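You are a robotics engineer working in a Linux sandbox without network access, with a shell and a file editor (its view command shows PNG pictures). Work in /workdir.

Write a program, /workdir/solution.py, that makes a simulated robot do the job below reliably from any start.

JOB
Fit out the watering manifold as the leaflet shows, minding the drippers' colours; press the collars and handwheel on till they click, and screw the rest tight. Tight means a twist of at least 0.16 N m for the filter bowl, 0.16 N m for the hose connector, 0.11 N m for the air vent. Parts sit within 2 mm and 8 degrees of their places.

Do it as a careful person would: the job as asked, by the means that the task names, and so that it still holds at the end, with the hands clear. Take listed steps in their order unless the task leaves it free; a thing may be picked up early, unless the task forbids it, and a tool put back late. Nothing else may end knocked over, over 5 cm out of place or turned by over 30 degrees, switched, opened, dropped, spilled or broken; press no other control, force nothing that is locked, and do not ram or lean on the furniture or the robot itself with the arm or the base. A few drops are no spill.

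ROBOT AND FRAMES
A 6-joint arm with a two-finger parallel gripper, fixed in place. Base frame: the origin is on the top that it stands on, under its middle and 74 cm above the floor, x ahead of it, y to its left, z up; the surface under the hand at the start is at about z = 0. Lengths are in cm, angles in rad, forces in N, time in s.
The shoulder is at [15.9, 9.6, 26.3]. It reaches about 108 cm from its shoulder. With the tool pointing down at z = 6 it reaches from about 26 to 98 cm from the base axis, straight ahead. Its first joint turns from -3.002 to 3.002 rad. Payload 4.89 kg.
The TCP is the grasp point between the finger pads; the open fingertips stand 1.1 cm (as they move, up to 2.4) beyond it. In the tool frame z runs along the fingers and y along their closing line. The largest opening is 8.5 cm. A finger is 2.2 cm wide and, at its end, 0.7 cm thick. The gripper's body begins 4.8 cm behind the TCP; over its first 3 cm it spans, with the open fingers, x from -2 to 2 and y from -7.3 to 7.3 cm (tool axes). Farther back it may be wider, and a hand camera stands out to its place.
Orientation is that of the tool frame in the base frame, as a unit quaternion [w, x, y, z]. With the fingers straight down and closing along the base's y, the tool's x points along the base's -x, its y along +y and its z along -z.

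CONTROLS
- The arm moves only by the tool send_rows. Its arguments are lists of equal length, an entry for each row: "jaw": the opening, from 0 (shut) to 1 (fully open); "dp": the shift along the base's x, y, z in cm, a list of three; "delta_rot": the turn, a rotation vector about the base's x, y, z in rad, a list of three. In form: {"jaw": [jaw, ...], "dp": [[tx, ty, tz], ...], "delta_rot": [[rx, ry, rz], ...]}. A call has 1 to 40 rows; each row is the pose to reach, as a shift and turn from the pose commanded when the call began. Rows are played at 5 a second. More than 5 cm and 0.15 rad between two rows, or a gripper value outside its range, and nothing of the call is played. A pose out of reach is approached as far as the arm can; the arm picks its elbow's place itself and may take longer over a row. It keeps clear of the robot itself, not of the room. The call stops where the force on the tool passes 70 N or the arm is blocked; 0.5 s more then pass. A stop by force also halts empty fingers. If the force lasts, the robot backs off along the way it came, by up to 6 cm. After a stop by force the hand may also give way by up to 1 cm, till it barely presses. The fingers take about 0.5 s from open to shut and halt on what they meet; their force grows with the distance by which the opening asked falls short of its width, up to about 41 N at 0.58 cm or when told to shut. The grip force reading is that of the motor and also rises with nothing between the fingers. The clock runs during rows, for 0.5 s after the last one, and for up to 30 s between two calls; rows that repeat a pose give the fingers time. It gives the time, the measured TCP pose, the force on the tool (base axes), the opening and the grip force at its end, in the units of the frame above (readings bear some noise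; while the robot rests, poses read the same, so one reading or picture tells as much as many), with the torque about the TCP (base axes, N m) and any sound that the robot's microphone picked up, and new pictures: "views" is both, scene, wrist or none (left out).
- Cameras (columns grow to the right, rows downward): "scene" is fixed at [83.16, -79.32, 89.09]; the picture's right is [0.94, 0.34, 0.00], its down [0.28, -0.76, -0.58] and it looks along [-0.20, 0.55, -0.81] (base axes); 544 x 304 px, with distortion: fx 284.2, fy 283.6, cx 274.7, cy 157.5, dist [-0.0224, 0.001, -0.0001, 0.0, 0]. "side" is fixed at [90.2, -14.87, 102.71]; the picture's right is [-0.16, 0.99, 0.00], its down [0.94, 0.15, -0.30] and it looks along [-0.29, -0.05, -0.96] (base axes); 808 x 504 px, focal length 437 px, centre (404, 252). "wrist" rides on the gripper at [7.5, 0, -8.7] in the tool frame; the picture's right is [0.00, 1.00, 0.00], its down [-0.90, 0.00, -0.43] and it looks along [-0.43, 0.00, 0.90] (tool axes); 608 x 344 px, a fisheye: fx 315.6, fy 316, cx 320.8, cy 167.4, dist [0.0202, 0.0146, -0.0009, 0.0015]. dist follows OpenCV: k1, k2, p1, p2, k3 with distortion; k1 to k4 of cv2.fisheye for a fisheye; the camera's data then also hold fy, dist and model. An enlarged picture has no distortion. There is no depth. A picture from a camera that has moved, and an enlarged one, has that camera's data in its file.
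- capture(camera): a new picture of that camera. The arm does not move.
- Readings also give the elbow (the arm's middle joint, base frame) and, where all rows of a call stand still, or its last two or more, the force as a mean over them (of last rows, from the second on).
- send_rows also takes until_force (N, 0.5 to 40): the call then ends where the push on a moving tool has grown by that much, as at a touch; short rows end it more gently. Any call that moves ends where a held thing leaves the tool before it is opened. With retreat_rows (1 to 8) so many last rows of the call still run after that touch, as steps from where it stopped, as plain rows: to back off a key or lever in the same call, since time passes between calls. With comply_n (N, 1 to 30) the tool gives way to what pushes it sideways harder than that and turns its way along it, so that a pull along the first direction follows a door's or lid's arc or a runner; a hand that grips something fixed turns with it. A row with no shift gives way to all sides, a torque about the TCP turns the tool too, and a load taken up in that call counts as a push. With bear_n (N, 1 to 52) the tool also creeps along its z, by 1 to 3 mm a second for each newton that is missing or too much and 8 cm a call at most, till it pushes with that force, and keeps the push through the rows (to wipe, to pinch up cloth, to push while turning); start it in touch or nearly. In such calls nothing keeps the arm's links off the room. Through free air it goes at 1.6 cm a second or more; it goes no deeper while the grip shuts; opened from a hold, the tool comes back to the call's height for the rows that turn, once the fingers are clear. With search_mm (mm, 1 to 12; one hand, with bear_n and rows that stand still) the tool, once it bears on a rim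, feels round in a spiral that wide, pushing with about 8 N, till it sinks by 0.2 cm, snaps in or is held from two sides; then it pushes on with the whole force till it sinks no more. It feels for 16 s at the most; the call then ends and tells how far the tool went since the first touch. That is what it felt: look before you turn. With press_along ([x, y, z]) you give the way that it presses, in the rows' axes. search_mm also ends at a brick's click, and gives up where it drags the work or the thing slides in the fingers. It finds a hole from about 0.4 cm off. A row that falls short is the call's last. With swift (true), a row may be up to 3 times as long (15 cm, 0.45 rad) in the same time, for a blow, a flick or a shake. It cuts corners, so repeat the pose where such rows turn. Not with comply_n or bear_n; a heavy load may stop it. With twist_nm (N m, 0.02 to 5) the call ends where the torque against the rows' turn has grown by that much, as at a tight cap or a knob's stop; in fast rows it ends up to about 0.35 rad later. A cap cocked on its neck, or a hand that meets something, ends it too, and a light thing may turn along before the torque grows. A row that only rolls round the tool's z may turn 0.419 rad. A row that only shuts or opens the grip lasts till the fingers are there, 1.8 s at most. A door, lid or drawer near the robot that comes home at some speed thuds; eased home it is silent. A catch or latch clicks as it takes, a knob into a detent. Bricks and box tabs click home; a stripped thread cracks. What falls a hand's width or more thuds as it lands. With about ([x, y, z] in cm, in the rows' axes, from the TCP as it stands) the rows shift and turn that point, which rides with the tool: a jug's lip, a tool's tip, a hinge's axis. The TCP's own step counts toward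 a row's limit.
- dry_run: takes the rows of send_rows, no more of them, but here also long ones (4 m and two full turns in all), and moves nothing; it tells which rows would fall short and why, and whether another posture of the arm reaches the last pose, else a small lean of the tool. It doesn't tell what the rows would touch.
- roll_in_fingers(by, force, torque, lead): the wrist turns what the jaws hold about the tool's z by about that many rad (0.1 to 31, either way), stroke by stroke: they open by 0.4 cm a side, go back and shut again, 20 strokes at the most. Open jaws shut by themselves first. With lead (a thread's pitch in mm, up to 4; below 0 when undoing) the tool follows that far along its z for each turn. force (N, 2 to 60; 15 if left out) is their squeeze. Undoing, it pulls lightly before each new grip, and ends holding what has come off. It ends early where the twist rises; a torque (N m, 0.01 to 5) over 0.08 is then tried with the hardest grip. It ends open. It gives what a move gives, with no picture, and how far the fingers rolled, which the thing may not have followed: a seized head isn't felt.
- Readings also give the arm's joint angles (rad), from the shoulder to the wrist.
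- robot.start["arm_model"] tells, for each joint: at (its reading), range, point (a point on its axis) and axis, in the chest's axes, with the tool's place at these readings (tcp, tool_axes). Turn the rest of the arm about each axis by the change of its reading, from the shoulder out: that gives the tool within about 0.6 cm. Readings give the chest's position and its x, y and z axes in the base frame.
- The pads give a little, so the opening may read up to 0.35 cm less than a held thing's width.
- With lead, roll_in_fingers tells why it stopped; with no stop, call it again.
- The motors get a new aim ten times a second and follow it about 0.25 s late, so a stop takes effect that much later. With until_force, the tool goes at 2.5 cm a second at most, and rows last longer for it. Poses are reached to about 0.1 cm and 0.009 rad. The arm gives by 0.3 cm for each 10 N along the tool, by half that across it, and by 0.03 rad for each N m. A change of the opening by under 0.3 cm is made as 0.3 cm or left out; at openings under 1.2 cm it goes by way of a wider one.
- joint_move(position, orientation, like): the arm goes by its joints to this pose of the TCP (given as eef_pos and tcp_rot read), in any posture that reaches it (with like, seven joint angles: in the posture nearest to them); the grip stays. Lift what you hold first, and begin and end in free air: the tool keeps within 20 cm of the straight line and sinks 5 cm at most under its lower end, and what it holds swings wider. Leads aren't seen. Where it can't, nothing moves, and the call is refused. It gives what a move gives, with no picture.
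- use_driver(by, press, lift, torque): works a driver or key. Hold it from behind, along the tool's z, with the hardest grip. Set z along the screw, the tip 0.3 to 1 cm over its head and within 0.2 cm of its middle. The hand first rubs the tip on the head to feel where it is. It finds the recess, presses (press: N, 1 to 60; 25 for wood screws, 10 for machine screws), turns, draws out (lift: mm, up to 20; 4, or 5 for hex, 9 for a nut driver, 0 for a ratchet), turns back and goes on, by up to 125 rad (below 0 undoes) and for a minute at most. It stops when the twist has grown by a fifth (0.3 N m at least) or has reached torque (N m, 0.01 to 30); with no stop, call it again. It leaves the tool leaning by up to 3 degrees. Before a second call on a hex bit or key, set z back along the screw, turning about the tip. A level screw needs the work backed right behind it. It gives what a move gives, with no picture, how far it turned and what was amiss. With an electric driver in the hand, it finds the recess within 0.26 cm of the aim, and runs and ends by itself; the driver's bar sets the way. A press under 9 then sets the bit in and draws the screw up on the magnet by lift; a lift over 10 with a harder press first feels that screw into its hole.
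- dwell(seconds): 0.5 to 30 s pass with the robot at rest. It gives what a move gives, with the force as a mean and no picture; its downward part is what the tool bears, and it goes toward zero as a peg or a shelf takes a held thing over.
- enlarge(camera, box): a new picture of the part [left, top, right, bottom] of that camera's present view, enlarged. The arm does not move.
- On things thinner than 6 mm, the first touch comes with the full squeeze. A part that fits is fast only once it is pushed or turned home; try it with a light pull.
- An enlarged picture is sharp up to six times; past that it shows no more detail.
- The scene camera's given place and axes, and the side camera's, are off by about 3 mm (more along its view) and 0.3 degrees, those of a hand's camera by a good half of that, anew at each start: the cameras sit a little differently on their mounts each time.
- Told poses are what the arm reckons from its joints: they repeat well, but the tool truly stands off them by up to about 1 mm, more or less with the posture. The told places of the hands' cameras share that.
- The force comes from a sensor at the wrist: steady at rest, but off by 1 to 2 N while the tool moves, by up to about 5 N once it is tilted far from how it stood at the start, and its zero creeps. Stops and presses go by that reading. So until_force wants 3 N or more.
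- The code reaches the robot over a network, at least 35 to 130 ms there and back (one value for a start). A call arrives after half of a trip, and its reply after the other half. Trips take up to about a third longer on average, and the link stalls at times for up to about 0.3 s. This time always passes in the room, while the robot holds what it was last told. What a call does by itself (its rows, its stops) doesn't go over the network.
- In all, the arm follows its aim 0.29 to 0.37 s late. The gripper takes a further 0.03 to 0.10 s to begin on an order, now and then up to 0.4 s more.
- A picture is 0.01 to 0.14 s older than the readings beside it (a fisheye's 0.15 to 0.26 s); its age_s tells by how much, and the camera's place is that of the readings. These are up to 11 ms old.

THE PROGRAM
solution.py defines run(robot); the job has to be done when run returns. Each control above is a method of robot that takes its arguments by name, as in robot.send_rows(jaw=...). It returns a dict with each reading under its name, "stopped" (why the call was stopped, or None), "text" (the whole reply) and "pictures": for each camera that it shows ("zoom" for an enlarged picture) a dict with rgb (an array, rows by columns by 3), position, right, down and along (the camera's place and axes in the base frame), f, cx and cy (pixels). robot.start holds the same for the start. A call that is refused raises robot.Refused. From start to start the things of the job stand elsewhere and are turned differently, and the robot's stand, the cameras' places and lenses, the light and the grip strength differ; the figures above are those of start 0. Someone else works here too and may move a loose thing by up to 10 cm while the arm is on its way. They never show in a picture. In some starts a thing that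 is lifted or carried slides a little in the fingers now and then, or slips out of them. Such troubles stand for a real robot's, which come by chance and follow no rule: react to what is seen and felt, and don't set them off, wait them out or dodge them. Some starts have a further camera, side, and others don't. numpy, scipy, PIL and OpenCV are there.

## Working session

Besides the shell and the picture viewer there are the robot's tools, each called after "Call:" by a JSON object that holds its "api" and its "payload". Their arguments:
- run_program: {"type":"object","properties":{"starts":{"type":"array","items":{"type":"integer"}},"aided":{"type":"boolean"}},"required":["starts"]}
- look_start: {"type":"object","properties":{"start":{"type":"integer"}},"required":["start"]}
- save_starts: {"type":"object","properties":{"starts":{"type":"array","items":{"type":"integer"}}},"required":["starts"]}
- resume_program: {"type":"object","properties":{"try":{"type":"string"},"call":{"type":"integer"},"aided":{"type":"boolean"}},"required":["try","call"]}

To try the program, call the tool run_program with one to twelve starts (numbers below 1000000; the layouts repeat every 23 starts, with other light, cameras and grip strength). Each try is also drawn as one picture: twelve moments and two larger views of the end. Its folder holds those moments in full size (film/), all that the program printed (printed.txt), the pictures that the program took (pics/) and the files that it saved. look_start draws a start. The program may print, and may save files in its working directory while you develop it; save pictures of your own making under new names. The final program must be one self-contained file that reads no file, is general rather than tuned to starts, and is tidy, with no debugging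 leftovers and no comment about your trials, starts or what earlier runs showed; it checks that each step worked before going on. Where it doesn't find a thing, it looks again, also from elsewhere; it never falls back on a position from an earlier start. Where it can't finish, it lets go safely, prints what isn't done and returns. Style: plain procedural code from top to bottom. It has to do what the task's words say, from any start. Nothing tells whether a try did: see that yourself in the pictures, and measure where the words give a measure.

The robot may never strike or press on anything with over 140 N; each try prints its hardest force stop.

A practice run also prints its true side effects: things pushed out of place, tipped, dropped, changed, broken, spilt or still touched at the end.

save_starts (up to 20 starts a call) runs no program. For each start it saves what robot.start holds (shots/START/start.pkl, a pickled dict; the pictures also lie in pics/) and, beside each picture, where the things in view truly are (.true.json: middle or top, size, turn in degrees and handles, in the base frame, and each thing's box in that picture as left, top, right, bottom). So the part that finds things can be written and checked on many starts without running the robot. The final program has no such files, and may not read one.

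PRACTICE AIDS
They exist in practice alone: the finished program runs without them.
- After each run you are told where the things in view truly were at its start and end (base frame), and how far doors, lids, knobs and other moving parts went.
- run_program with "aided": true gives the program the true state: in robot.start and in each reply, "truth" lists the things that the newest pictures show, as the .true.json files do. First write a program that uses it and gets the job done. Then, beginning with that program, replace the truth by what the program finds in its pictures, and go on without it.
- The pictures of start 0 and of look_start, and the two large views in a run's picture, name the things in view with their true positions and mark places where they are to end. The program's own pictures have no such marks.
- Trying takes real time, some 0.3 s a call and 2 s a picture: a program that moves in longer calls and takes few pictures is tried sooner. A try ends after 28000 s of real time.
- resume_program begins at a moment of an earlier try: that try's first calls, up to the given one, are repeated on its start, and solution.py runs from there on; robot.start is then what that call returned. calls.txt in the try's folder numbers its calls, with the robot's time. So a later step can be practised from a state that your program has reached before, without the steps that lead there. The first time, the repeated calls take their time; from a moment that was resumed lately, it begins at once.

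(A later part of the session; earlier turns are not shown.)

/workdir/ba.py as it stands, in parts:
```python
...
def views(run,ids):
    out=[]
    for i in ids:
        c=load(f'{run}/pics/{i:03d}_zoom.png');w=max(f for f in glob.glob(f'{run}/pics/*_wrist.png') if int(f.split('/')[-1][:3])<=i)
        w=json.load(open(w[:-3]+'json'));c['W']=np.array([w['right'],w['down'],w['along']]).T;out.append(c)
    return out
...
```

Call:
{"api": "run_program", "payload": {"starts": [1035,1036,1037,1038,1039,1040,1041,1042,1043,1044,1045,1046]}}

```text
start 1035: the program ran to its end; ended at 1098 s after 623 calls; force stops 0; side effects: none; picture: runs/049_start1035/film.png
truly, at the start (base frame, cm): watering manifold middle [69.9, -33.2, 3.4], turned -37.0 degrees; blue dripper middle [50.6, 2.3, 2.7], turned -56.0 degrees; yellow dripper middle [48.3, 5.8, 2.7], turned -56.0 degrees; red dripper middle [46.0, 9.3, 2.7], turned -56.0 degrees; red dripper middle [49.6, 11.7, 2.7], turned -56.0 degrees; blue dripper middle [54.3, 4.7, 2.7], turned -56.0 degrees; yellow dripper middle [51.9, 8.2, 2.7], turned -56.0 degrees; filter seal middle [65.3, -47.3, 0.4], turned -32.0 degrees; filter screen middle [83.8, -29.0, 2.5], turned -28.0 degrees; locking collar middle [33.4, -5.3, 0.8], turned -51.0 degrees; locking collar middle [36.3, -14.4, 0.8], turned -66.0 degrees; locking collar middle [51.4, -22.9, 0.8], turned -52.0 degrees; locking collar middle [39.4, -8.8, 0.8], turned -36.0 degrees; locking collar middle [44.0, -23.5, 0.8], turned -66.0 degrees; locking collar middle [43.7, -16.4, 0.8], turned -43.0 degrees; filter bowl middle [101.1, -32.1, 3.9], turned -60.0 degrees
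truly, at the end (base frame, cm): watering manifold middle [69.9, -33.1, 3.4], turned -36.0 degrees; blue dripper middle [59.3, -29.6, 5.7], turned -78.0 degrees; yellow dripper middle [62.7, -32.1, 5.7], turned -92.0 degrees; red dripper middle [69.5, -37.1, 5.7], turned -92.0 degrees; red dripper middle [66.1, -34.6, 5.7], turned -93.0 degrees; blue dripper middle [72.9, -39.6, 5.7], turned -92.0 degrees; yellow dripper middle [76.3, -42.1, 5.7], turned -92.0 degrees; filter seal middle [74.6, -31.4, 5.2], turned -23.0 degrees; filter screen middle [74.6, -31.4, 7.9], turned -34.0 degrees; locking collar middle [76.3, -42.1, 4.6], turned 123.0 degrees; locking collar middle [72.9, -39.6, 4.6], turned -57.0 degrees; locking collar middle [66.1, -34.6, 4.6], turned -58.0 degrees; locking collar middle [69.5, -37.1, 4.6], turned -43.0 degrees; locking collar middle [59.4, -29.6, 4.6], turned -57.0 degrees; locking collar middle [62.8, -32.1, 4.6], turned -34.0 degrees; filter bowl middle [74.6, -31.4, 7.5], turned -9.0 degrees
The manifold is fitted out.

start 1036: the program ran to its end; ended at 1080 s after 592 calls; force stops 0; side effects: none; picture: runs/049_start1036/film.png
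truly, at the start (base frame, cm): watering manifold middle [31.9, 1.1, 3.4], turned -63.0 degrees; blue dripper middle [17.1, 36.4, 2.7], turned -54.0 degrees; yellow dripper middle [14.6, 39.8, 2.7], turned -54.0 degrees; red dripper middle [12.1, 43.2, 2.7], turned -54.0 degrees; red dripper middle [15.7, 45.8, 2.7], turned -54.0 degrees; blue dripper middle [20.6, 39.1, 2.7], turned -54.0 degrees; yellow dripper middle [18.1, 42.4, 2.7], turned -54.0 degrees; filter seal middle [46.6, -12.8, 0.4], turned -30.0 degrees; filter screen middle [55.0, -11.9, 2.5], turned -19.0 degrees; locking collar middle [-0.6, 21.5, 0.8], turned -63.0 degrees; locking collar middle [4.5, 28.4, 0.8], turned -56.0 degrees; locking collar middle [22.6, 22.2, 0.8], turned -22.0 degrees; locking collar middle [4.4, 38.4, 0.8], turned -63.0 degrees; locking collar middle [13.3, 20.1, 0.8], turned -17.0 degrees; locking collar middle [11.7, 32.3, 0.8], turned -58.0 degrees; filter bowl middle [65.4, 3.3, 3.9], turned -35.0 degrees
truly, at the end (base frame, cm): watering manifold middle [31.8, 1.1, 3.4], turned -63.0 degrees; blue dripper middle [31.6, -6.0, 5.7], turned -147.0 degrees; yellow dripper middle [33.5, -9.8, 5.7], turned -162.0 degrees; red dripper middle [29.8, -2.3, 5.7], turned -163.0 degrees; red dripper middle [27.8, 1.5, 5.7], turned -147.0 degrees; blue dripper middle [24.1, 9.0, 5.7], turned -86.0 degrees; yellow dripper middle [26.0, 5.2, 5.7], turned -131.0 degrees; filter seal middle [36.9, 0.6, 5.2], turned -22.0 degrees; filter screen middle [36.8, 0.5, 7.9], turned -22.0 degrees; locking collar middle [33.5, -9.8, 4.6], turned 170.0 degrees; locking collar middle [29.7, -2.3, 4.6], turned -150.0 degrees; locking collar middle [27.9, 1.5, 4.6], turned -92.0 degrees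; locking collar middle [24.1, 9.0, 4.6], turned -155.0 degrees; locking collar middle [31.6, -6.0, 4.6], turned -96.0 degrees; locking collar middle [26.0, 5.3, 4.6], turned -137.0 degrees; filter bowl middle [36.8, 0.5, 7.5], turned -46.0 degrees
The manifold is fitted out.

start 1037: the program ran to its end; ended at 1163 s after 628 calls; force stops 0; side effects: none; picture: runs/049_start1037/film.png
truly, at the start (base frame, cm): watering manifold middle [69.4, -33.3, 3.4], turned -53.0 degrees; blue dripper middle [68.1, -1.5, 2.7], turned -55.0 degrees; yellow dripper middle [65.7, 1.9, 2.7], turned -55.0 degrees; red dripper middle [63.3, 5.3, 2.7], turned -55.0 degrees; red dripper middle [66.9, 7.9, 2.7], turned -55.0 degrees; blue dripper middle [71.7, 1.0, 2.7], turned -55.0 degrees; yellow dripper middle [69.3, 4.4, 2.7], turned -55.0 degrees; filter seal middle [80.7, -48.3, 0.4], turned -38.0 degrees; filter screen middle [85.0, -26.9, 2.5], turned -45.0 degrees; locking collar middle [32.8, -12.2, 0.8], turned -53.0 degrees; locking collar middle [54.9, -9.2, 0.8], turned -65.0 degrees; locking collar middle [53.2, -16.4, 0.8], turned -44.0 degrees; locking collar middle [39.3, -9.5, 0.8], turned -76.0 degrees; locking collar middle [46.1, -1.6, 0.8], turned -50.0 degrees; locking collar middle [48.0, -7.8, 0.8], turned -81.0 degrees; filter bowl middle [95.7, -41.5, 3.9], turned -56.0 degrees
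truly, at the end (base frame, cm): watering manifold middle [69.4, -33.3, 3.4], turned -53.0 degrees; blue dripper middle [60.4, -27.0, 5.7], turned -76.0 degrees; yellow dripper middle [62.9, -30.4, 5.7], turned -77.0 degrees; red dripper middle [65.4, -33.6, 5.7], turned -93.0 degrees; red dripper middle [68.0, -37.0, 5.7], turned -93.0 degrees; blue dripper middle [70.5, -40.3, 5.7], turned -83.0 degrees; yellow dripper middle [73.0, -43.7, 5.7], turned -92.0 degrees; filter seal middle [74.5, -33.0, 5.2], turned -33.0 degrees; filter screen middle [74.5, -33.0, 7.9], turned -51.0 degrees; locking collar middle [73.1, -43.7, 4.6], turned 135.0 degrees; locking collar middle [65.4, -33.7, 4.6], turned -73.0 degrees; locking collar middle [68.0, -37.0, 4.6], turned -49.0 degrees; locking collar middle [70.5, -40.4, 4.6], turned -89.0 degrees; locking collar middle [62.9, -30.3, 4.6], turned -49.0 degrees; locking collar middle [60.4, -27.0, 4.6], turned -98.0 degrees; filter bowl middle [74.5, -33.0, 7.5], turned -54.0 degrees
Setback: the fingers have not closed on the collar.
The manifold is fitted out.

start 1038: the program ran to its end; ended at 1089 s after 615 calls; force stops 0; side effects: none; picture: runs/049_start1038/film.png
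truly, at the start (base frame, cm): watering manifold middle [69.1, -26.9, 3.4], turned -26.0 degrees; blue dripper middle [48.6, 1.1, 2.7], turned -68.0 degrees; yellow dripper middle [47.0, 5.0, 2.7], turned -68.0 degrees; red dripper middle [45.5, 8.9, 2.7], turned -68.0 degrees; red dripper middle [49.6, 10.5, 2.7], turned -68.0 degrees; blue dripper middle [52.7, 2.7, 2.7], turned -68.0 degrees; yellow dripper middle [51.1, 6.6, 2.7], turned -68.0 degrees; filter seal middle [79.4, -46.5, 0.4], turned -32.0 degrees; filter screen middle [87.7, -35.5, 2.5], turned -35.0 degrees; locking collar middle [31.7, -9.1, 0.8], turned -12.0 degrees; locking collar middle [40.9, -25.4, 0.8], turned -31.0 degrees; locking collar middle [50.3, -17.5, 0.8], turned -29.0 degrees; locking collar middle [38.3, -1.9, 0.8], turned -46.0 degrees; locking collar middle [45.0, -3.5, 0.8], turned -43.0 degrees; locking collar middle [53.6, -7.3, 0.8], turned -66.0 degrees; filter bowl middle [98.9, -33.2, 3.9], turned -50.0 degrees
truly, at the end (base frame, cm): watering manifold middle [69.1, -26.9, 3.4], turned -25.0 degrees; blue dripper middle [58.1, -25.5, 5.7], turned -94.0 degrees; yellow dripper middle [77.1, -34.4, 5.7], turned -94.0 degrees; red dripper middle [69.5, -30.8, 5.7], turned -94.0 degrees; red dripper middle [65.7, -29.1, 5.7], turned -109.0 degrees; blue dripper middle [73.3, -32.6, 5.7], turned -95.0 degrees; yellow dripper middle [61.9, -27.2, 5.7], turned -94.0 degrees; filter seal middle [73.4, -24.3, 5.2], turned -25.0 degrees; filter screen middle [73.4, -24.2, 7.9], turned -30.0 degrees; locking collar middle [77.1, -34.4, 4.6], turned -174.0 degrees; locking collar middle [58.1, -25.4, 4.6], turned -14.0 degrees; locking collar middle [61.9, -27.2, 4.6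], turned -38.0 degrees; locking collar middle [73.3, -32.6, 4.6], turned -57.0 degrees; locking collar middle [69.5, -30.8, 4.6], turned -68.0 degrees; locking collar middle [65.7, -29.0, 4.6], turned -76.0 degrees; filter bowl middle [73.4, -24.3, 7.5], turned 0.0 degrees
The manifold is fitted out.

start 1039: the program ran to its end; ended at 1154 s after 610 calls; force stops 0; side effects: none; picture: runs/049_start1039/film.png
truly, at the start (base frame, cm): watering manifold middle [70.7, -32.4, 3.4], turned -39.0 degrees; blue dripper middle [51.9, -0.4, 2.7], turned -32.0 degrees; yellow dripper middle [48.3, 1.8, 2.7], turned -32.0 degrees; red dripper middle [44.8, 4.1, 2.7], turned -32.0 degrees; red dripper middle [47.1, 7.8, 2.7], turned -32.0 degrees; blue dripper middle [54.2, 3.3, 2.7], turned -32.0 degrees; yellow dripper middle [50.7, 5.6, 2.7], turned -32.0 degrees; filter seal middle [80.5, -51.0, 0.4], turned -64.0 degrees; filter screen middle [93.3, -34.7, 2.5], turned -41.0 degrees; locking collar middle [36.4, -14.5, 0.8], turned -53.0 degrees; locking collar middle [42.2, -21.7, 0.8], turned -38.0 degrees; locking collar middle [47.2, -25.9, 0.8], turned -66.0 degrees; locking collar middle [39.4, -6.1, 0.8], turned -80.0 degrees; locking collar middle [51.1, -12.1, 0.8], turned -56.0 degrees; locking collar middle [46.0, -15.4, 0.8], turned -11.0 degrees; filter bowl middle [98.0, -40.9, 3.9], turned -80.0 degrees
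truly, at the end (base frame, cm): watering manifold middle [70.7, -32.3, 3.4], turned -38.0 degrees; blue dripper middle [60.3, -28.5, 5.7], turned -55.0 degrees; yellow dripper middle [76.8, -41.5, 5.7], turned -54.0 degrees; red dripper middle [70.2, -36.3, 5.7], turned -55.0 degrees; red dripper middle [66.9, -33.7, 5.7], turned -71.0 degrees; blue dripper middle [73.5, -38.9, 5.7], turned -55.0 degrees; yellow dripper middle [63.7, -31.1, 5.7], turned -55.0 degrees; filter seal middle [75.6, -30.8, 5.2], turned -57.0 degrees; filter screen middle [75.6, -30.8, 7.9], turned -50.0 degrees; locking collar middle [76.8, -41.5, 4.6], turned -45.0 degrees; locking collar middle [63.7, -31.1, 4.6], turned -15.0 degrees; locking collar middle [70.2, -36.3, 4.6], turned -57.0 degrees; locking collar middle [73.5, -38.9, 4.6], turned -88.0 degrees; locking collar middle [67.0, -33.7, 4.6], turned -66.0 degrees; locking collar middle [60.4, -28.5, 4.6], turned -4.0 degrees; filter bowl middle [75.5, -30.8, 7.5], turned -85.0 degrees
Setback: the fingers have not closed on the collar.
The manifold is fitted out.

start 1040: the program ran to its end; ended at 1202 s after 635 calls; force stops 0; side effects: none; picture: runs/049_start1040/film.png
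truly, at the start (base frame, cm): watering manifold middle [70.0, 25.3, 3.4], turned 9.0 degrees; blue dripper middle [38.2, 39.0, 2.7], turned -8.0 degrees; yellow dripper middle [34.1, 39.6, 2.7], turned -8.0 degrees; red dripper middle [29.9, 40.2, 2.7], turned -8.0 degrees; red dripper middle [30.5, 44.6, 2.7], turned -8.0 degrees; blue dripper middle [38.8, 43.4, 2.7], turned -8.0 degrees; yellow dripper middle [34.7, 44.0, 2.7], turned -8.0 degrees; filter seal middle [94.2, 28.6, 0.4], turned 4.0 degrees; filter screen middle [92.8, 40.1, 2.5], turned 12.0 degrees; locking collar middle [39.4, 10.6, 0.8], turned 36.0 degrees; locking collar middle [33.1, 13.7, 0.8], turned 5.0 degrees; locking collar middle [41.6, 22.0, 0.8], turned -15.0 degrees; locking collar middle [24.8, 21.0, 0.8], turned 23.0 degrees; locking collar middle [30.6, 31.9, 0.8], turned 0.0 degrees; locking collar middle [41.0, 32.3, 0.8], turned 7.0 degrees; filter bowl middle [98.9, 46.0, 3.9], turned 5.0 degrees
truly, at the end (base frame, cm): watering manifold middle [69.9, 25.3, 3.4], turned 10.0 degrees; blue dripper middle [60.2, 20.2, 5.7], turned -29.0 degrees; yellow dripper middle [64.3, 20.9, 5.7], turned -45.0 degrees; red dripper middle [68.4, 21.6, 5.7], turned -44.0 degrees; red dripper middle [72.6, 22.3, 5.7], turned -43.0 degrees; blue dripper middle [76.7, 23.0, 5.7], turned -43.0 degrees; yellow dripper middle [80.9, 23.7, 5.7], turned -44.0 degrees; filter seal middle [72.0, 29.9, 5.2], turned 9.0 degrees; filter screen middle [72.0, 30.0, 7.9], turned 6.0 degrees; locking collar middle [72.6, 22.3, 4.6], turned 51.0 degrees; locking collar middle [76.7, 23.0, 4.6], turned 15.0 degrees; locking collar middle [64.3, 20.9, 4.6], turned -5.0 degrees; locking collar middle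 [80.9, 23.7, 4.6], turned -163.0 degrees; locking collar middle [68.4, 21.6, 4.6], turned -20.0 degrees; locking collar middle [60.1, 20.3, 4.6], turned 14.0 degrees; filter bowl middle [72.0, 29.9, 7.5], turned 87.0 degrees
The manifold is fitted out.

start 1041: the program ran to its end; ended at 1290 s after 734 calls; force stops 0; side effects: none; picture: runs/049_start1041/film.png
truly, at the start (base frame, cm): watering manifold middle [68.4, -30.5, 3.4], turned -17.0 degrees; blue dripper middle [54.4, -0.9, 2.7], turned -44.0 degrees; yellow dripper middle [51.3, 2.0, 2.7], turned -44.0 degrees; red dripper middle [48.3, 4.9, 2.7], turned -44.0 degrees; red dripper middle [51.3, 8.1, 2.7], turned -44.0 degrees; blue dripper middle [57.4, 2.3, 2.7], turned -44.0 degrees; yellow dripper middle [54.3, 5.2, 2.7], turned -44.0 degrees; filter seal middle [80.7, -52.5, 0.4], turned -68.0 degrees; filter screen middle [90.6, -47.3, 2.5], turned -66.0 degrees; locking collar middle [35.9, -2.3, 0.8], turned -37.0 degrees; locking collar middle [54.6, -8.8, 0.8], turned -16.0 degrees; locking collar middle [38.4, -24.3, 0.8], turned -23.0 degrees; locking collar middle [37.8, -10.3, 0.8], turned -44.0 degrees; locking collar middle [43.8, -5.6, 0.8], turned -60.0 degrees; locking collar middle [45.0, -18.0, 0.8], turned -13.0 degrees; filter bowl middle [104.1, -32.2, 3.9], turned -15.0 degrees
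truly, at the end (base frame, cm): watering manifold middle [68.4, -30.4, 3.4], turned -16.0 degrees; blue dripper middle [73.5, -35.4, 5.7], turned -75.0 degrees; yellow dripper middle [61.4, -31.9, 5.7], turned -75.0 degrees; red dripper middle [65.5, -33.1, 5.7], turned -75.0 degrees; red dripper middle [69.5, -34.2, 5.7], turned -75.0 degrees; blue dripper middle [57.4, -30.7, 5.7], turned -75.0 degrees; yellow dripper middle [77.5, -36.6, 5.7], turned -75.0 degrees; filter seal middle [72.3, -27.2, 5.3], turned -68.0 degrees; filter screen middle [72.3, -27.2, 7.9], turned -64.0 degrees; locking collar middle [77.5, -36.6, 4.6], turned -38.0 degrees; locking collar middle [65.4, -33.1, 4.6], turned -56.0 degrees; locking collar middle [61.4, -31.9, 4.6], turned 6.0 degrees; locking collar middle [73.5, -35.4, 4.6], turned -56.0 degrees; locking collar middle [69.4, -34.2, 4.6], turned -77.0 degrees; locking collar middle [57.3, -30.7, 4.6], turned -14.0 degrees; filter bowl middle [72.2, -27.1, 7.5], turned -54.0 degrees
Setback: the blue dripper has left the fingers.
Setback: the filter bowl has slid in the fingers.
The manifold is fitted out.

start 1042: the program ran to its end; ended at 1236 s after 660 calls; force stops 0; side effects: none; picture: runs/049_start1042/film.png
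truly, at the start (base frame, cm): watering manifold middle [67.5, -33.6, 3.4], turned -51.0 degrees; blue dripper middle [49.6, -1.3, 2.7], turned -55.0 degrees; yellow dripper middle [47.2, 2.1, 2.7], turned -55.0 degrees; red dripper middle [44.7, 5.6, 2.7], turned -55.0 degrees; red dripper middle [48.3, 8.1, 2.7], turned -55.0 degrees; blue dripper middle [53.2, 1.3, 2.7], turned -55.0 degrees; yellow dripper middle [50.8, 4.7, 2.7], turned -55.0 degrees; filter seal middle [85.1, -46.7, 0.4], turned -43.0 degrees; filter screen middle [94.9, -39.0, 2.5], turned -39.0 degrees; locking collar middle [38.1, -14.2, 0.8], turned -61.0 degrees; locking collar middle [36.9, -21.7, 0.8], turned -74.0 degrees; locking collar middle [60.3, -10.3, 0.8], turned -57.0 degrees; locking collar middle [37.8, -5.7, 0.8], turned -84.0 degrees; locking collar middle [49.0, -18.0, 0.8], turned -41.0 degrees; locking collar middle [47.2, -7.4, 0.8], turned -40.0 degrees; filter bowl middle [100.7, -31.3, 3.9], turned -66.0 degrees
truly, at the end (base frame, cm): watering manifold middle [67.5, -33.6, 3.4], turned -50.0 degrees; blue dripper middle [58.2, -27.7, 5.7], turned -74.0 degrees; yellow dripper middle [71.6, -43.8, 5.7], turned -76.0 degrees; red dripper middle [66.2, -37.4, 5.7], turned -90.0 degrees; red dripper middle [63.5, -34.1, 5.7], turned -90.0 degrees; blue dripper middle [68.9, -40.6, 5.7], turned -89.0 degrees; yellow dripper middle [60.9, -30.9, 5.7], turned -82.0 degrees; filter seal middle [72.5, -33.1, 5.2], turned -37.0 degrees; filter screen middle [72.6, -33.1, 7.9], turned -34.0 degrees; locking collar middle [66.2, -37.4, 4.6], turned -51.0 degrees; locking collar middle [63.6, -34.1, 4.6], turned -64.0 degrees; locking collar middle [68.9, -40.6, 4.6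], turned -80.0 degrees; locking collar middle [71.6, -43.8, 4.6], turned -81.0 degrees; locking collar middle [58.2, -27.7, 4.6], turned -46.0 degrees; locking collar middle [60.9, -30.9, 4.6], turned -45.0 degrees; filter bowl middle [72.5, -33.1, 7.5], turned -40.0 degrees
Setback: the handwheel has left the fingers.
Setback: the filter seal has left the fingers.
The manifold is fitted out.

start 1043: the program ran to its end; ended at 1017 s after 593 calls; force stops 0; side effects: none; picture: runs/049_start1043/film.png
truly, at the start (base frame, cm): watering manifold middle [34.0, 8.6, 3.4], turned -62.0 degrees; blue dripper middle [15.2, 35.1, 2.7], turned -34.0 degrees; yellow dripper middle [11.8, 37.4, 2.7], turned -34.0 degrees; red dripper middle [8.3, 39.7, 2.7], turned -34.0 degrees; red dripper middle [10.7, 43.4, 2.7], turned -34.0 degrees; blue dripper middle [17.7, 38.7, 2.7], turned -34.0 degrees; yellow dripper middle [14.2, 41.1, 2.7], turned -34.0 degrees; filter seal middle [45.8, -11.1, 0.4], turned -21.0 degrees; filter screen middle [59.0, 4.2, 2.5], turned -36.0 degrees; locking collar middle [-4.8, 25.5, 0.8], turned -74.0 degrees; locking collar middle [3.7, 21.0, 0.8], turned -35.0 degrees; locking collar middle [13.0, 15.5, 0.8], turned -6.0 degrees; locking collar middle [3.4, 35.0, 0.8], turned -31.0 degrees; locking collar middle [18.4, 22.2, 0.8], turned -53.0 degrees; locking collar middle [27.1, 31.5, 0.8], turned -45.0 degrees; filter bowl middle [62.9, 9.4, 3.9], turned -57.0 degrees
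truly, at the end (base frame, cm): watering manifold middle [34.2, 8.7, 3.4], turned -61.0 degrees; blue dripper middle [34.3, 1.6, 5.7], turned -110.0 degrees; yellow dripper middle [36.3, -2.1, 5.7], turned -125.0 degrees; red dripper middle [32.3, 5.2, 5.7], turned -125.0 degrees; red dripper middle [30.2, 8.9, 5.7], turned -110.0 degrees; blue dripper middle [26.2, 16.2, 5.7], turned -79.0 degrees; yellow dripper middle [28.2, 12.5, 5.7], turned -95.0 degrees; filter seal middle [39.2, 8.2, 5.2], turned 1.0 degrees; filter screen middle [39.2, 8.3, 7.9], turned -38.0 degrees; locking collar middle [32.3, 5.2, 4.6], turned -164.0 degrees; locking collar middle [34.3, 1.6, 4.6], turned -110.0 degrees; locking collar middle [36.3, -2.1, 4.6], turned 8.0 degrees; locking collar middle [28.2, 12.6, 4.6], turned -110.0 degrees; locking collar middle [30.2, 8.9, 4.6], turned -98.0 degrees; locking collar middle [26.2, 16.3, 4.6], turned -45.0 degrees; filter bowl middle [39.2, 8.3, 7.5], turned 97.0 degrees
Setback: the handwheel has left the fingers.
The manifold is fitted out.

start 1044: the program ran to its end; ended at 1067 s after 598 calls; force stops 0; side effects: none; picture: runs/049_start1044/film.png
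truly, at the start (base frame, cm): watering manifold middle [69.2, -27.3, 3.4], turned -27.0 degrees; blue dripper middle [49.3, -0.3, 2.7], turned -65.0 degrees; yellow dripper middle [47.6, 3.5, 2.7], turned -65.0 degrees; red dripper middle [45.8, 7.3, 2.7], turned -65.0 degrees; red dripper middle [49.8, 9.1, 2.7], turned -65.0 degrees; blue dripper middle [53.3, 1.5, 2.7], turned -65.0 degrees; yellow dripper middle [51.6, 5.3, 2.7], turned -65.0 degrees; filter seal middle [75.9, -49.0, 0.4], turned -67.0 degrees; filter screen middle [84.0, -38.5, 2.5], turned -71.0 degrees; locking collar middle [32.4, -16.9, 0.8], turned -20.0 degrees; locking collar middle [38.2, -13.9, 0.8], turned -74.0 degrees; locking collar middle [46.1, -23.8, 0.8], turned -75.0 degrees; locking collar middle [37.8, -5.4, 0.8], turned -42.0 degrees; locking collar middle [59.0, -7.9, 0.8], turned -58.0 degrees; locking collar middle [46.2, -9.7, 0.8], turned -51.0 degrees; filter bowl middle [101.6, -34.7, 3.9], turned -64.0 degrees
truly, at the end (base frame, cm): watering manifold middle [69.2, -27.3, 3.4], turned -27.0 degrees; blue dripper middle [58.2, -25.5, 5.7], turned -92.0 degrees; yellow dripper middle [76.9, -35.1, 5.7], turned -100.0 degrees; red dripper middle [69.5, -31.3, 5.7], turned -92.0 degrees; red dripper middle [65.7, -29.4, 5.7], turned -92.0 degrees; blue dripper middle [73.2, -33.2, 5.7], turned -92.0 degrees; yellow dripper middle [62.0, -27.4, 5.7], turned -92.0 degrees; filter seal middle [73.6, -24.8, 5.2], turned -50.0 degrees; filter screen middle [73.6, -24.8, 7.9], turned -67.0 degrees; locking collar middle [77.0, -35.0, 4.6], turned 0.0 degrees; locking collar middle [65.8, -29.3, 4.6], turned -71.0 degrees; locking collar middle [58.3, -25.5, 4.6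], turned -71.0 degrees; locking collar middle [73.2, -33.1, 4.6], turned -37.0 degrees; locking collar middle [69.5, -31.2, 4.6], turned -70.0 degrees; locking collar middle [62.0, -27.4, 4.6], turned -64.0 degrees; filter bowl middle [73.6, -24.8, 7.5], turned 6.0 degrees
The manifold is fitted out.

start 1045: the program ran to its end; ended at 1096 s after 578 calls; force stops 0; side effects: none; picture: runs/049_start1045/film.png
truly, at the start (base frame, cm): watering manifold middle [33.8, 6.6, 3.4], turned -55.0 degrees; blue dripper middle [18.2, 34.0, 2.7], turned -73.0 degrees; yellow dripper middle [16.9, 38.0, 2.7], turned -73.0 degrees; red dripper middle [15.7, 42.0, 2.7], turned -73.0 degrees; red dripper middle [19.9, 43.3, 2.7], turned -73.0 degrees; blue dripper middle [22.4, 35.3, 2.7], turned -73.0 degrees; yellow dripper middle [21.1, 39.3, 2.7], turned -73.0 degrees; filter seal middle [38.2, -18.3, 0.4], turned -18.0 degrees; filter screen middle [55.1, -2.0, 2.5], turned -49.0 degrees; locking collar middle [-1.7, 28.2, 0.8], turned -29.0 degrees; locking collar middle [0.9, 22.0, 0.8], turned -76.0 degrees; locking collar middle [19.6, 20.0, 0.8], turned -48.0 degrees; locking collar middle [11.7, 47.2, 0.8], turned -63.0 degrees; locking collar middle [11.1, 21.2, 0.8], turned -24.0 degrees; locking collar middle [24.7, 26.1, 0.8], turned -58.0 degrees; filter bowl middle [67.8, -4.0, 3.9], turned -68.0 degrees
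truly, at the end (base frame, cm): watering manifold middle [33.8, 6.6, 3.4], turned -55.0 degrees; blue dripper middle [34.6, -0.5, 5.7], turned -144.0 degrees; yellow dripper middle [37.0, -3.9, 5.7], turned -159.0 degrees; red dripper middle [32.3, 3.0, 5.7], turned -158.0 degrees; red dripper middle [29.8, 6.4, 5.7], turned 37.0 degrees; blue dripper middle [25.1, 13.3, 5.7], turned -112.0 degrees; yellow dripper middle [27.4, 9.9, 5.7], turned 51.0 degrees; filter seal middle [38.9, 6.8, 5.2], turned 11.0 degrees; filter screen middle [38.9, 6.8, 7.9], turned -45.0 degrees; locking collar middle [29.8, 6.4, 4.6], turned -115.0 degrees; locking collar middle [37.1, -3.9, 4.6], turned -177.0 degrees; locking collar middle [32.2, 3.0, 4.6], turned -74.0 degrees; locking collar middle [25.0, 13.3, 4.6], turned -133.0 degrees; locking collar middle [34.7, -0.5, 4.6], turned -51.0 degrees; locking collar middle [27.4, 9.8, 4.6], turned -84.0 degrees; filter bowl middle [38.9, 6.7, 7.5], turned 158.0 degrees
The manifold is fitted out.

start 1046: the program ran to its end; ended at 994 s after 538 calls; force stops 0; side effects: none; picture: runs/049_start1046/film.png
truly, at the start (base frame, cm): watering manifold middle [39.0, 8.8, 3.4], turned -41.0 degrees; blue dripper middle [19.7, 32.3, 2.7], turned -43.0 degrees; yellow dripper middle [16.6, 35.2, 2.7], turned -43.0 degrees; red dripper middle [13.6, 38.1, 2.7], turned -43.0 degrees; red dripper middle [16.6, 41.3, 2.7], turned -43.0 degrees; blue dripper middle [22.7, 35.6, 2.7], turned -43.0 degrees; yellow dripper middle [19.6, 38.4, 2.7], turned -43.0 degrees; filter seal middle [32.2, -15.3, 0.4], turned -59.0 degrees; filter screen middle [58.0, 8.7, 2.5], turned -9.0 degrees; locking collar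 middle [0.7, 17.7, 0.8], turned -19.0 degrees; locking collar middle [4.5, 26.5, 0.8], turned -69.0 degrees; locking collar middle [19.1, 16.8, 0.8], turned -34.0 degrees; locking collar middle [5.0, 39.1, 0.8], turned -23.0 degrees; locking collar middle [7.2, 32.6, 0.8], turned -55.0 degrees; locking collar middle [27.8, 23.2, 0.8], turned -79.0 degrees; filter bowl middle [66.8, 2.6, 3.9], turned -37.0 degrees
truly, at the end (base frame, cm): watering manifold middle [39.0, 8.9, 3.4], turned -41.0 degrees; blue dripper middle [41.6, 2.2, 5.7], turned -99.0 degrees; yellow dripper middle [44.8, -0.5, 5.7], turned -114.0 degrees; red dripper middle [38.4, 4.9, 5.7], turned -114.0 degrees; red dripper middle [35.2, 7.6, 5.7], turned -113.0 degrees; blue dripper middle [28.8, 13.1, 5.7], turned -84.0 degrees; yellow dripper middle [32.0, 10.4, 5.7], turned -98.0 degrees; filter seal middle [43.9, 10.3, 5.2], turned -14.0 degrees; filter screen middle [43.9, 10.2, 7.9], turned -6.0 degrees; locking collar middle [44.8, -0.5, 4.6], turned -156.0 degrees; locking collar middle [38.4, 4.9, 4.6], turned -154.0 degrees; locking collar middle [41.6, 2.2, 4.6], turned -76.0 degrees; locking collar middle [28.8, 13.1, 4.6], turned -95.0 degrees; locking collar middle [35.2, 7.6, 4.6], turned -127.0 degrees; locking collar middle [32.0, 10.4, 4.6], turned -99.0 degrees; filter bowl middle [43.9, 10.2, 7.5], turned -27.0 degrees
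The manifold is fitted out.
```

```bash
cd /workdir && cp solution.py final_049.py && ls runs/049_start1035 runs/049_start1035/film; ls runs/049_start1035/pics | tail -6; cat > t31.py <<'P'
import glob,cv2,numpy as np,sys
ims=[]
for d in sorted(glob.glob(f'runs/{sys.argv[1]}_*')):
    f=sorted(glob.glob(d+'/pics/*_wrist.png'),key=lambda f:int(f.split('/')[-1].split('_')[0]))[-1]
    im=cv2.imread(f); h,w=im.shape[:2]
    c=cv2.resize(im[20:280,190:450],(480,480),interpolation=cv2.INTER_CUBIC)
    cv2.putText(c,d.split('start')[1]+' '+f.split('/')[-1][:4],(5,22),0,0.7,(255,0,255),2); ims.append(c)
cv2.imwrite('pics/end_'+sys.argv[1]+'.png',np.vstack([np.hstack(ims[i:i+4]) for i in range(0,12,4)]))
P
python3 t31.py 049
```

```text
runs/049_start1035:
calls.txt
film
film.png
pics
printed.txt
solution.py

runs/049_start1035/film:
00_0s.png
01_34s.png
02_74s.png
03_107s.png
04_156s.png
05_228s.png
06_284s.png
07_391s.png
08_537s.png
09_772s.png
10_903s.png
11_1098s.png
673_wrist.json
673_wrist.png
674_zoom.json
674_zoom.png
678_wrist.json
678_wrist.png
```

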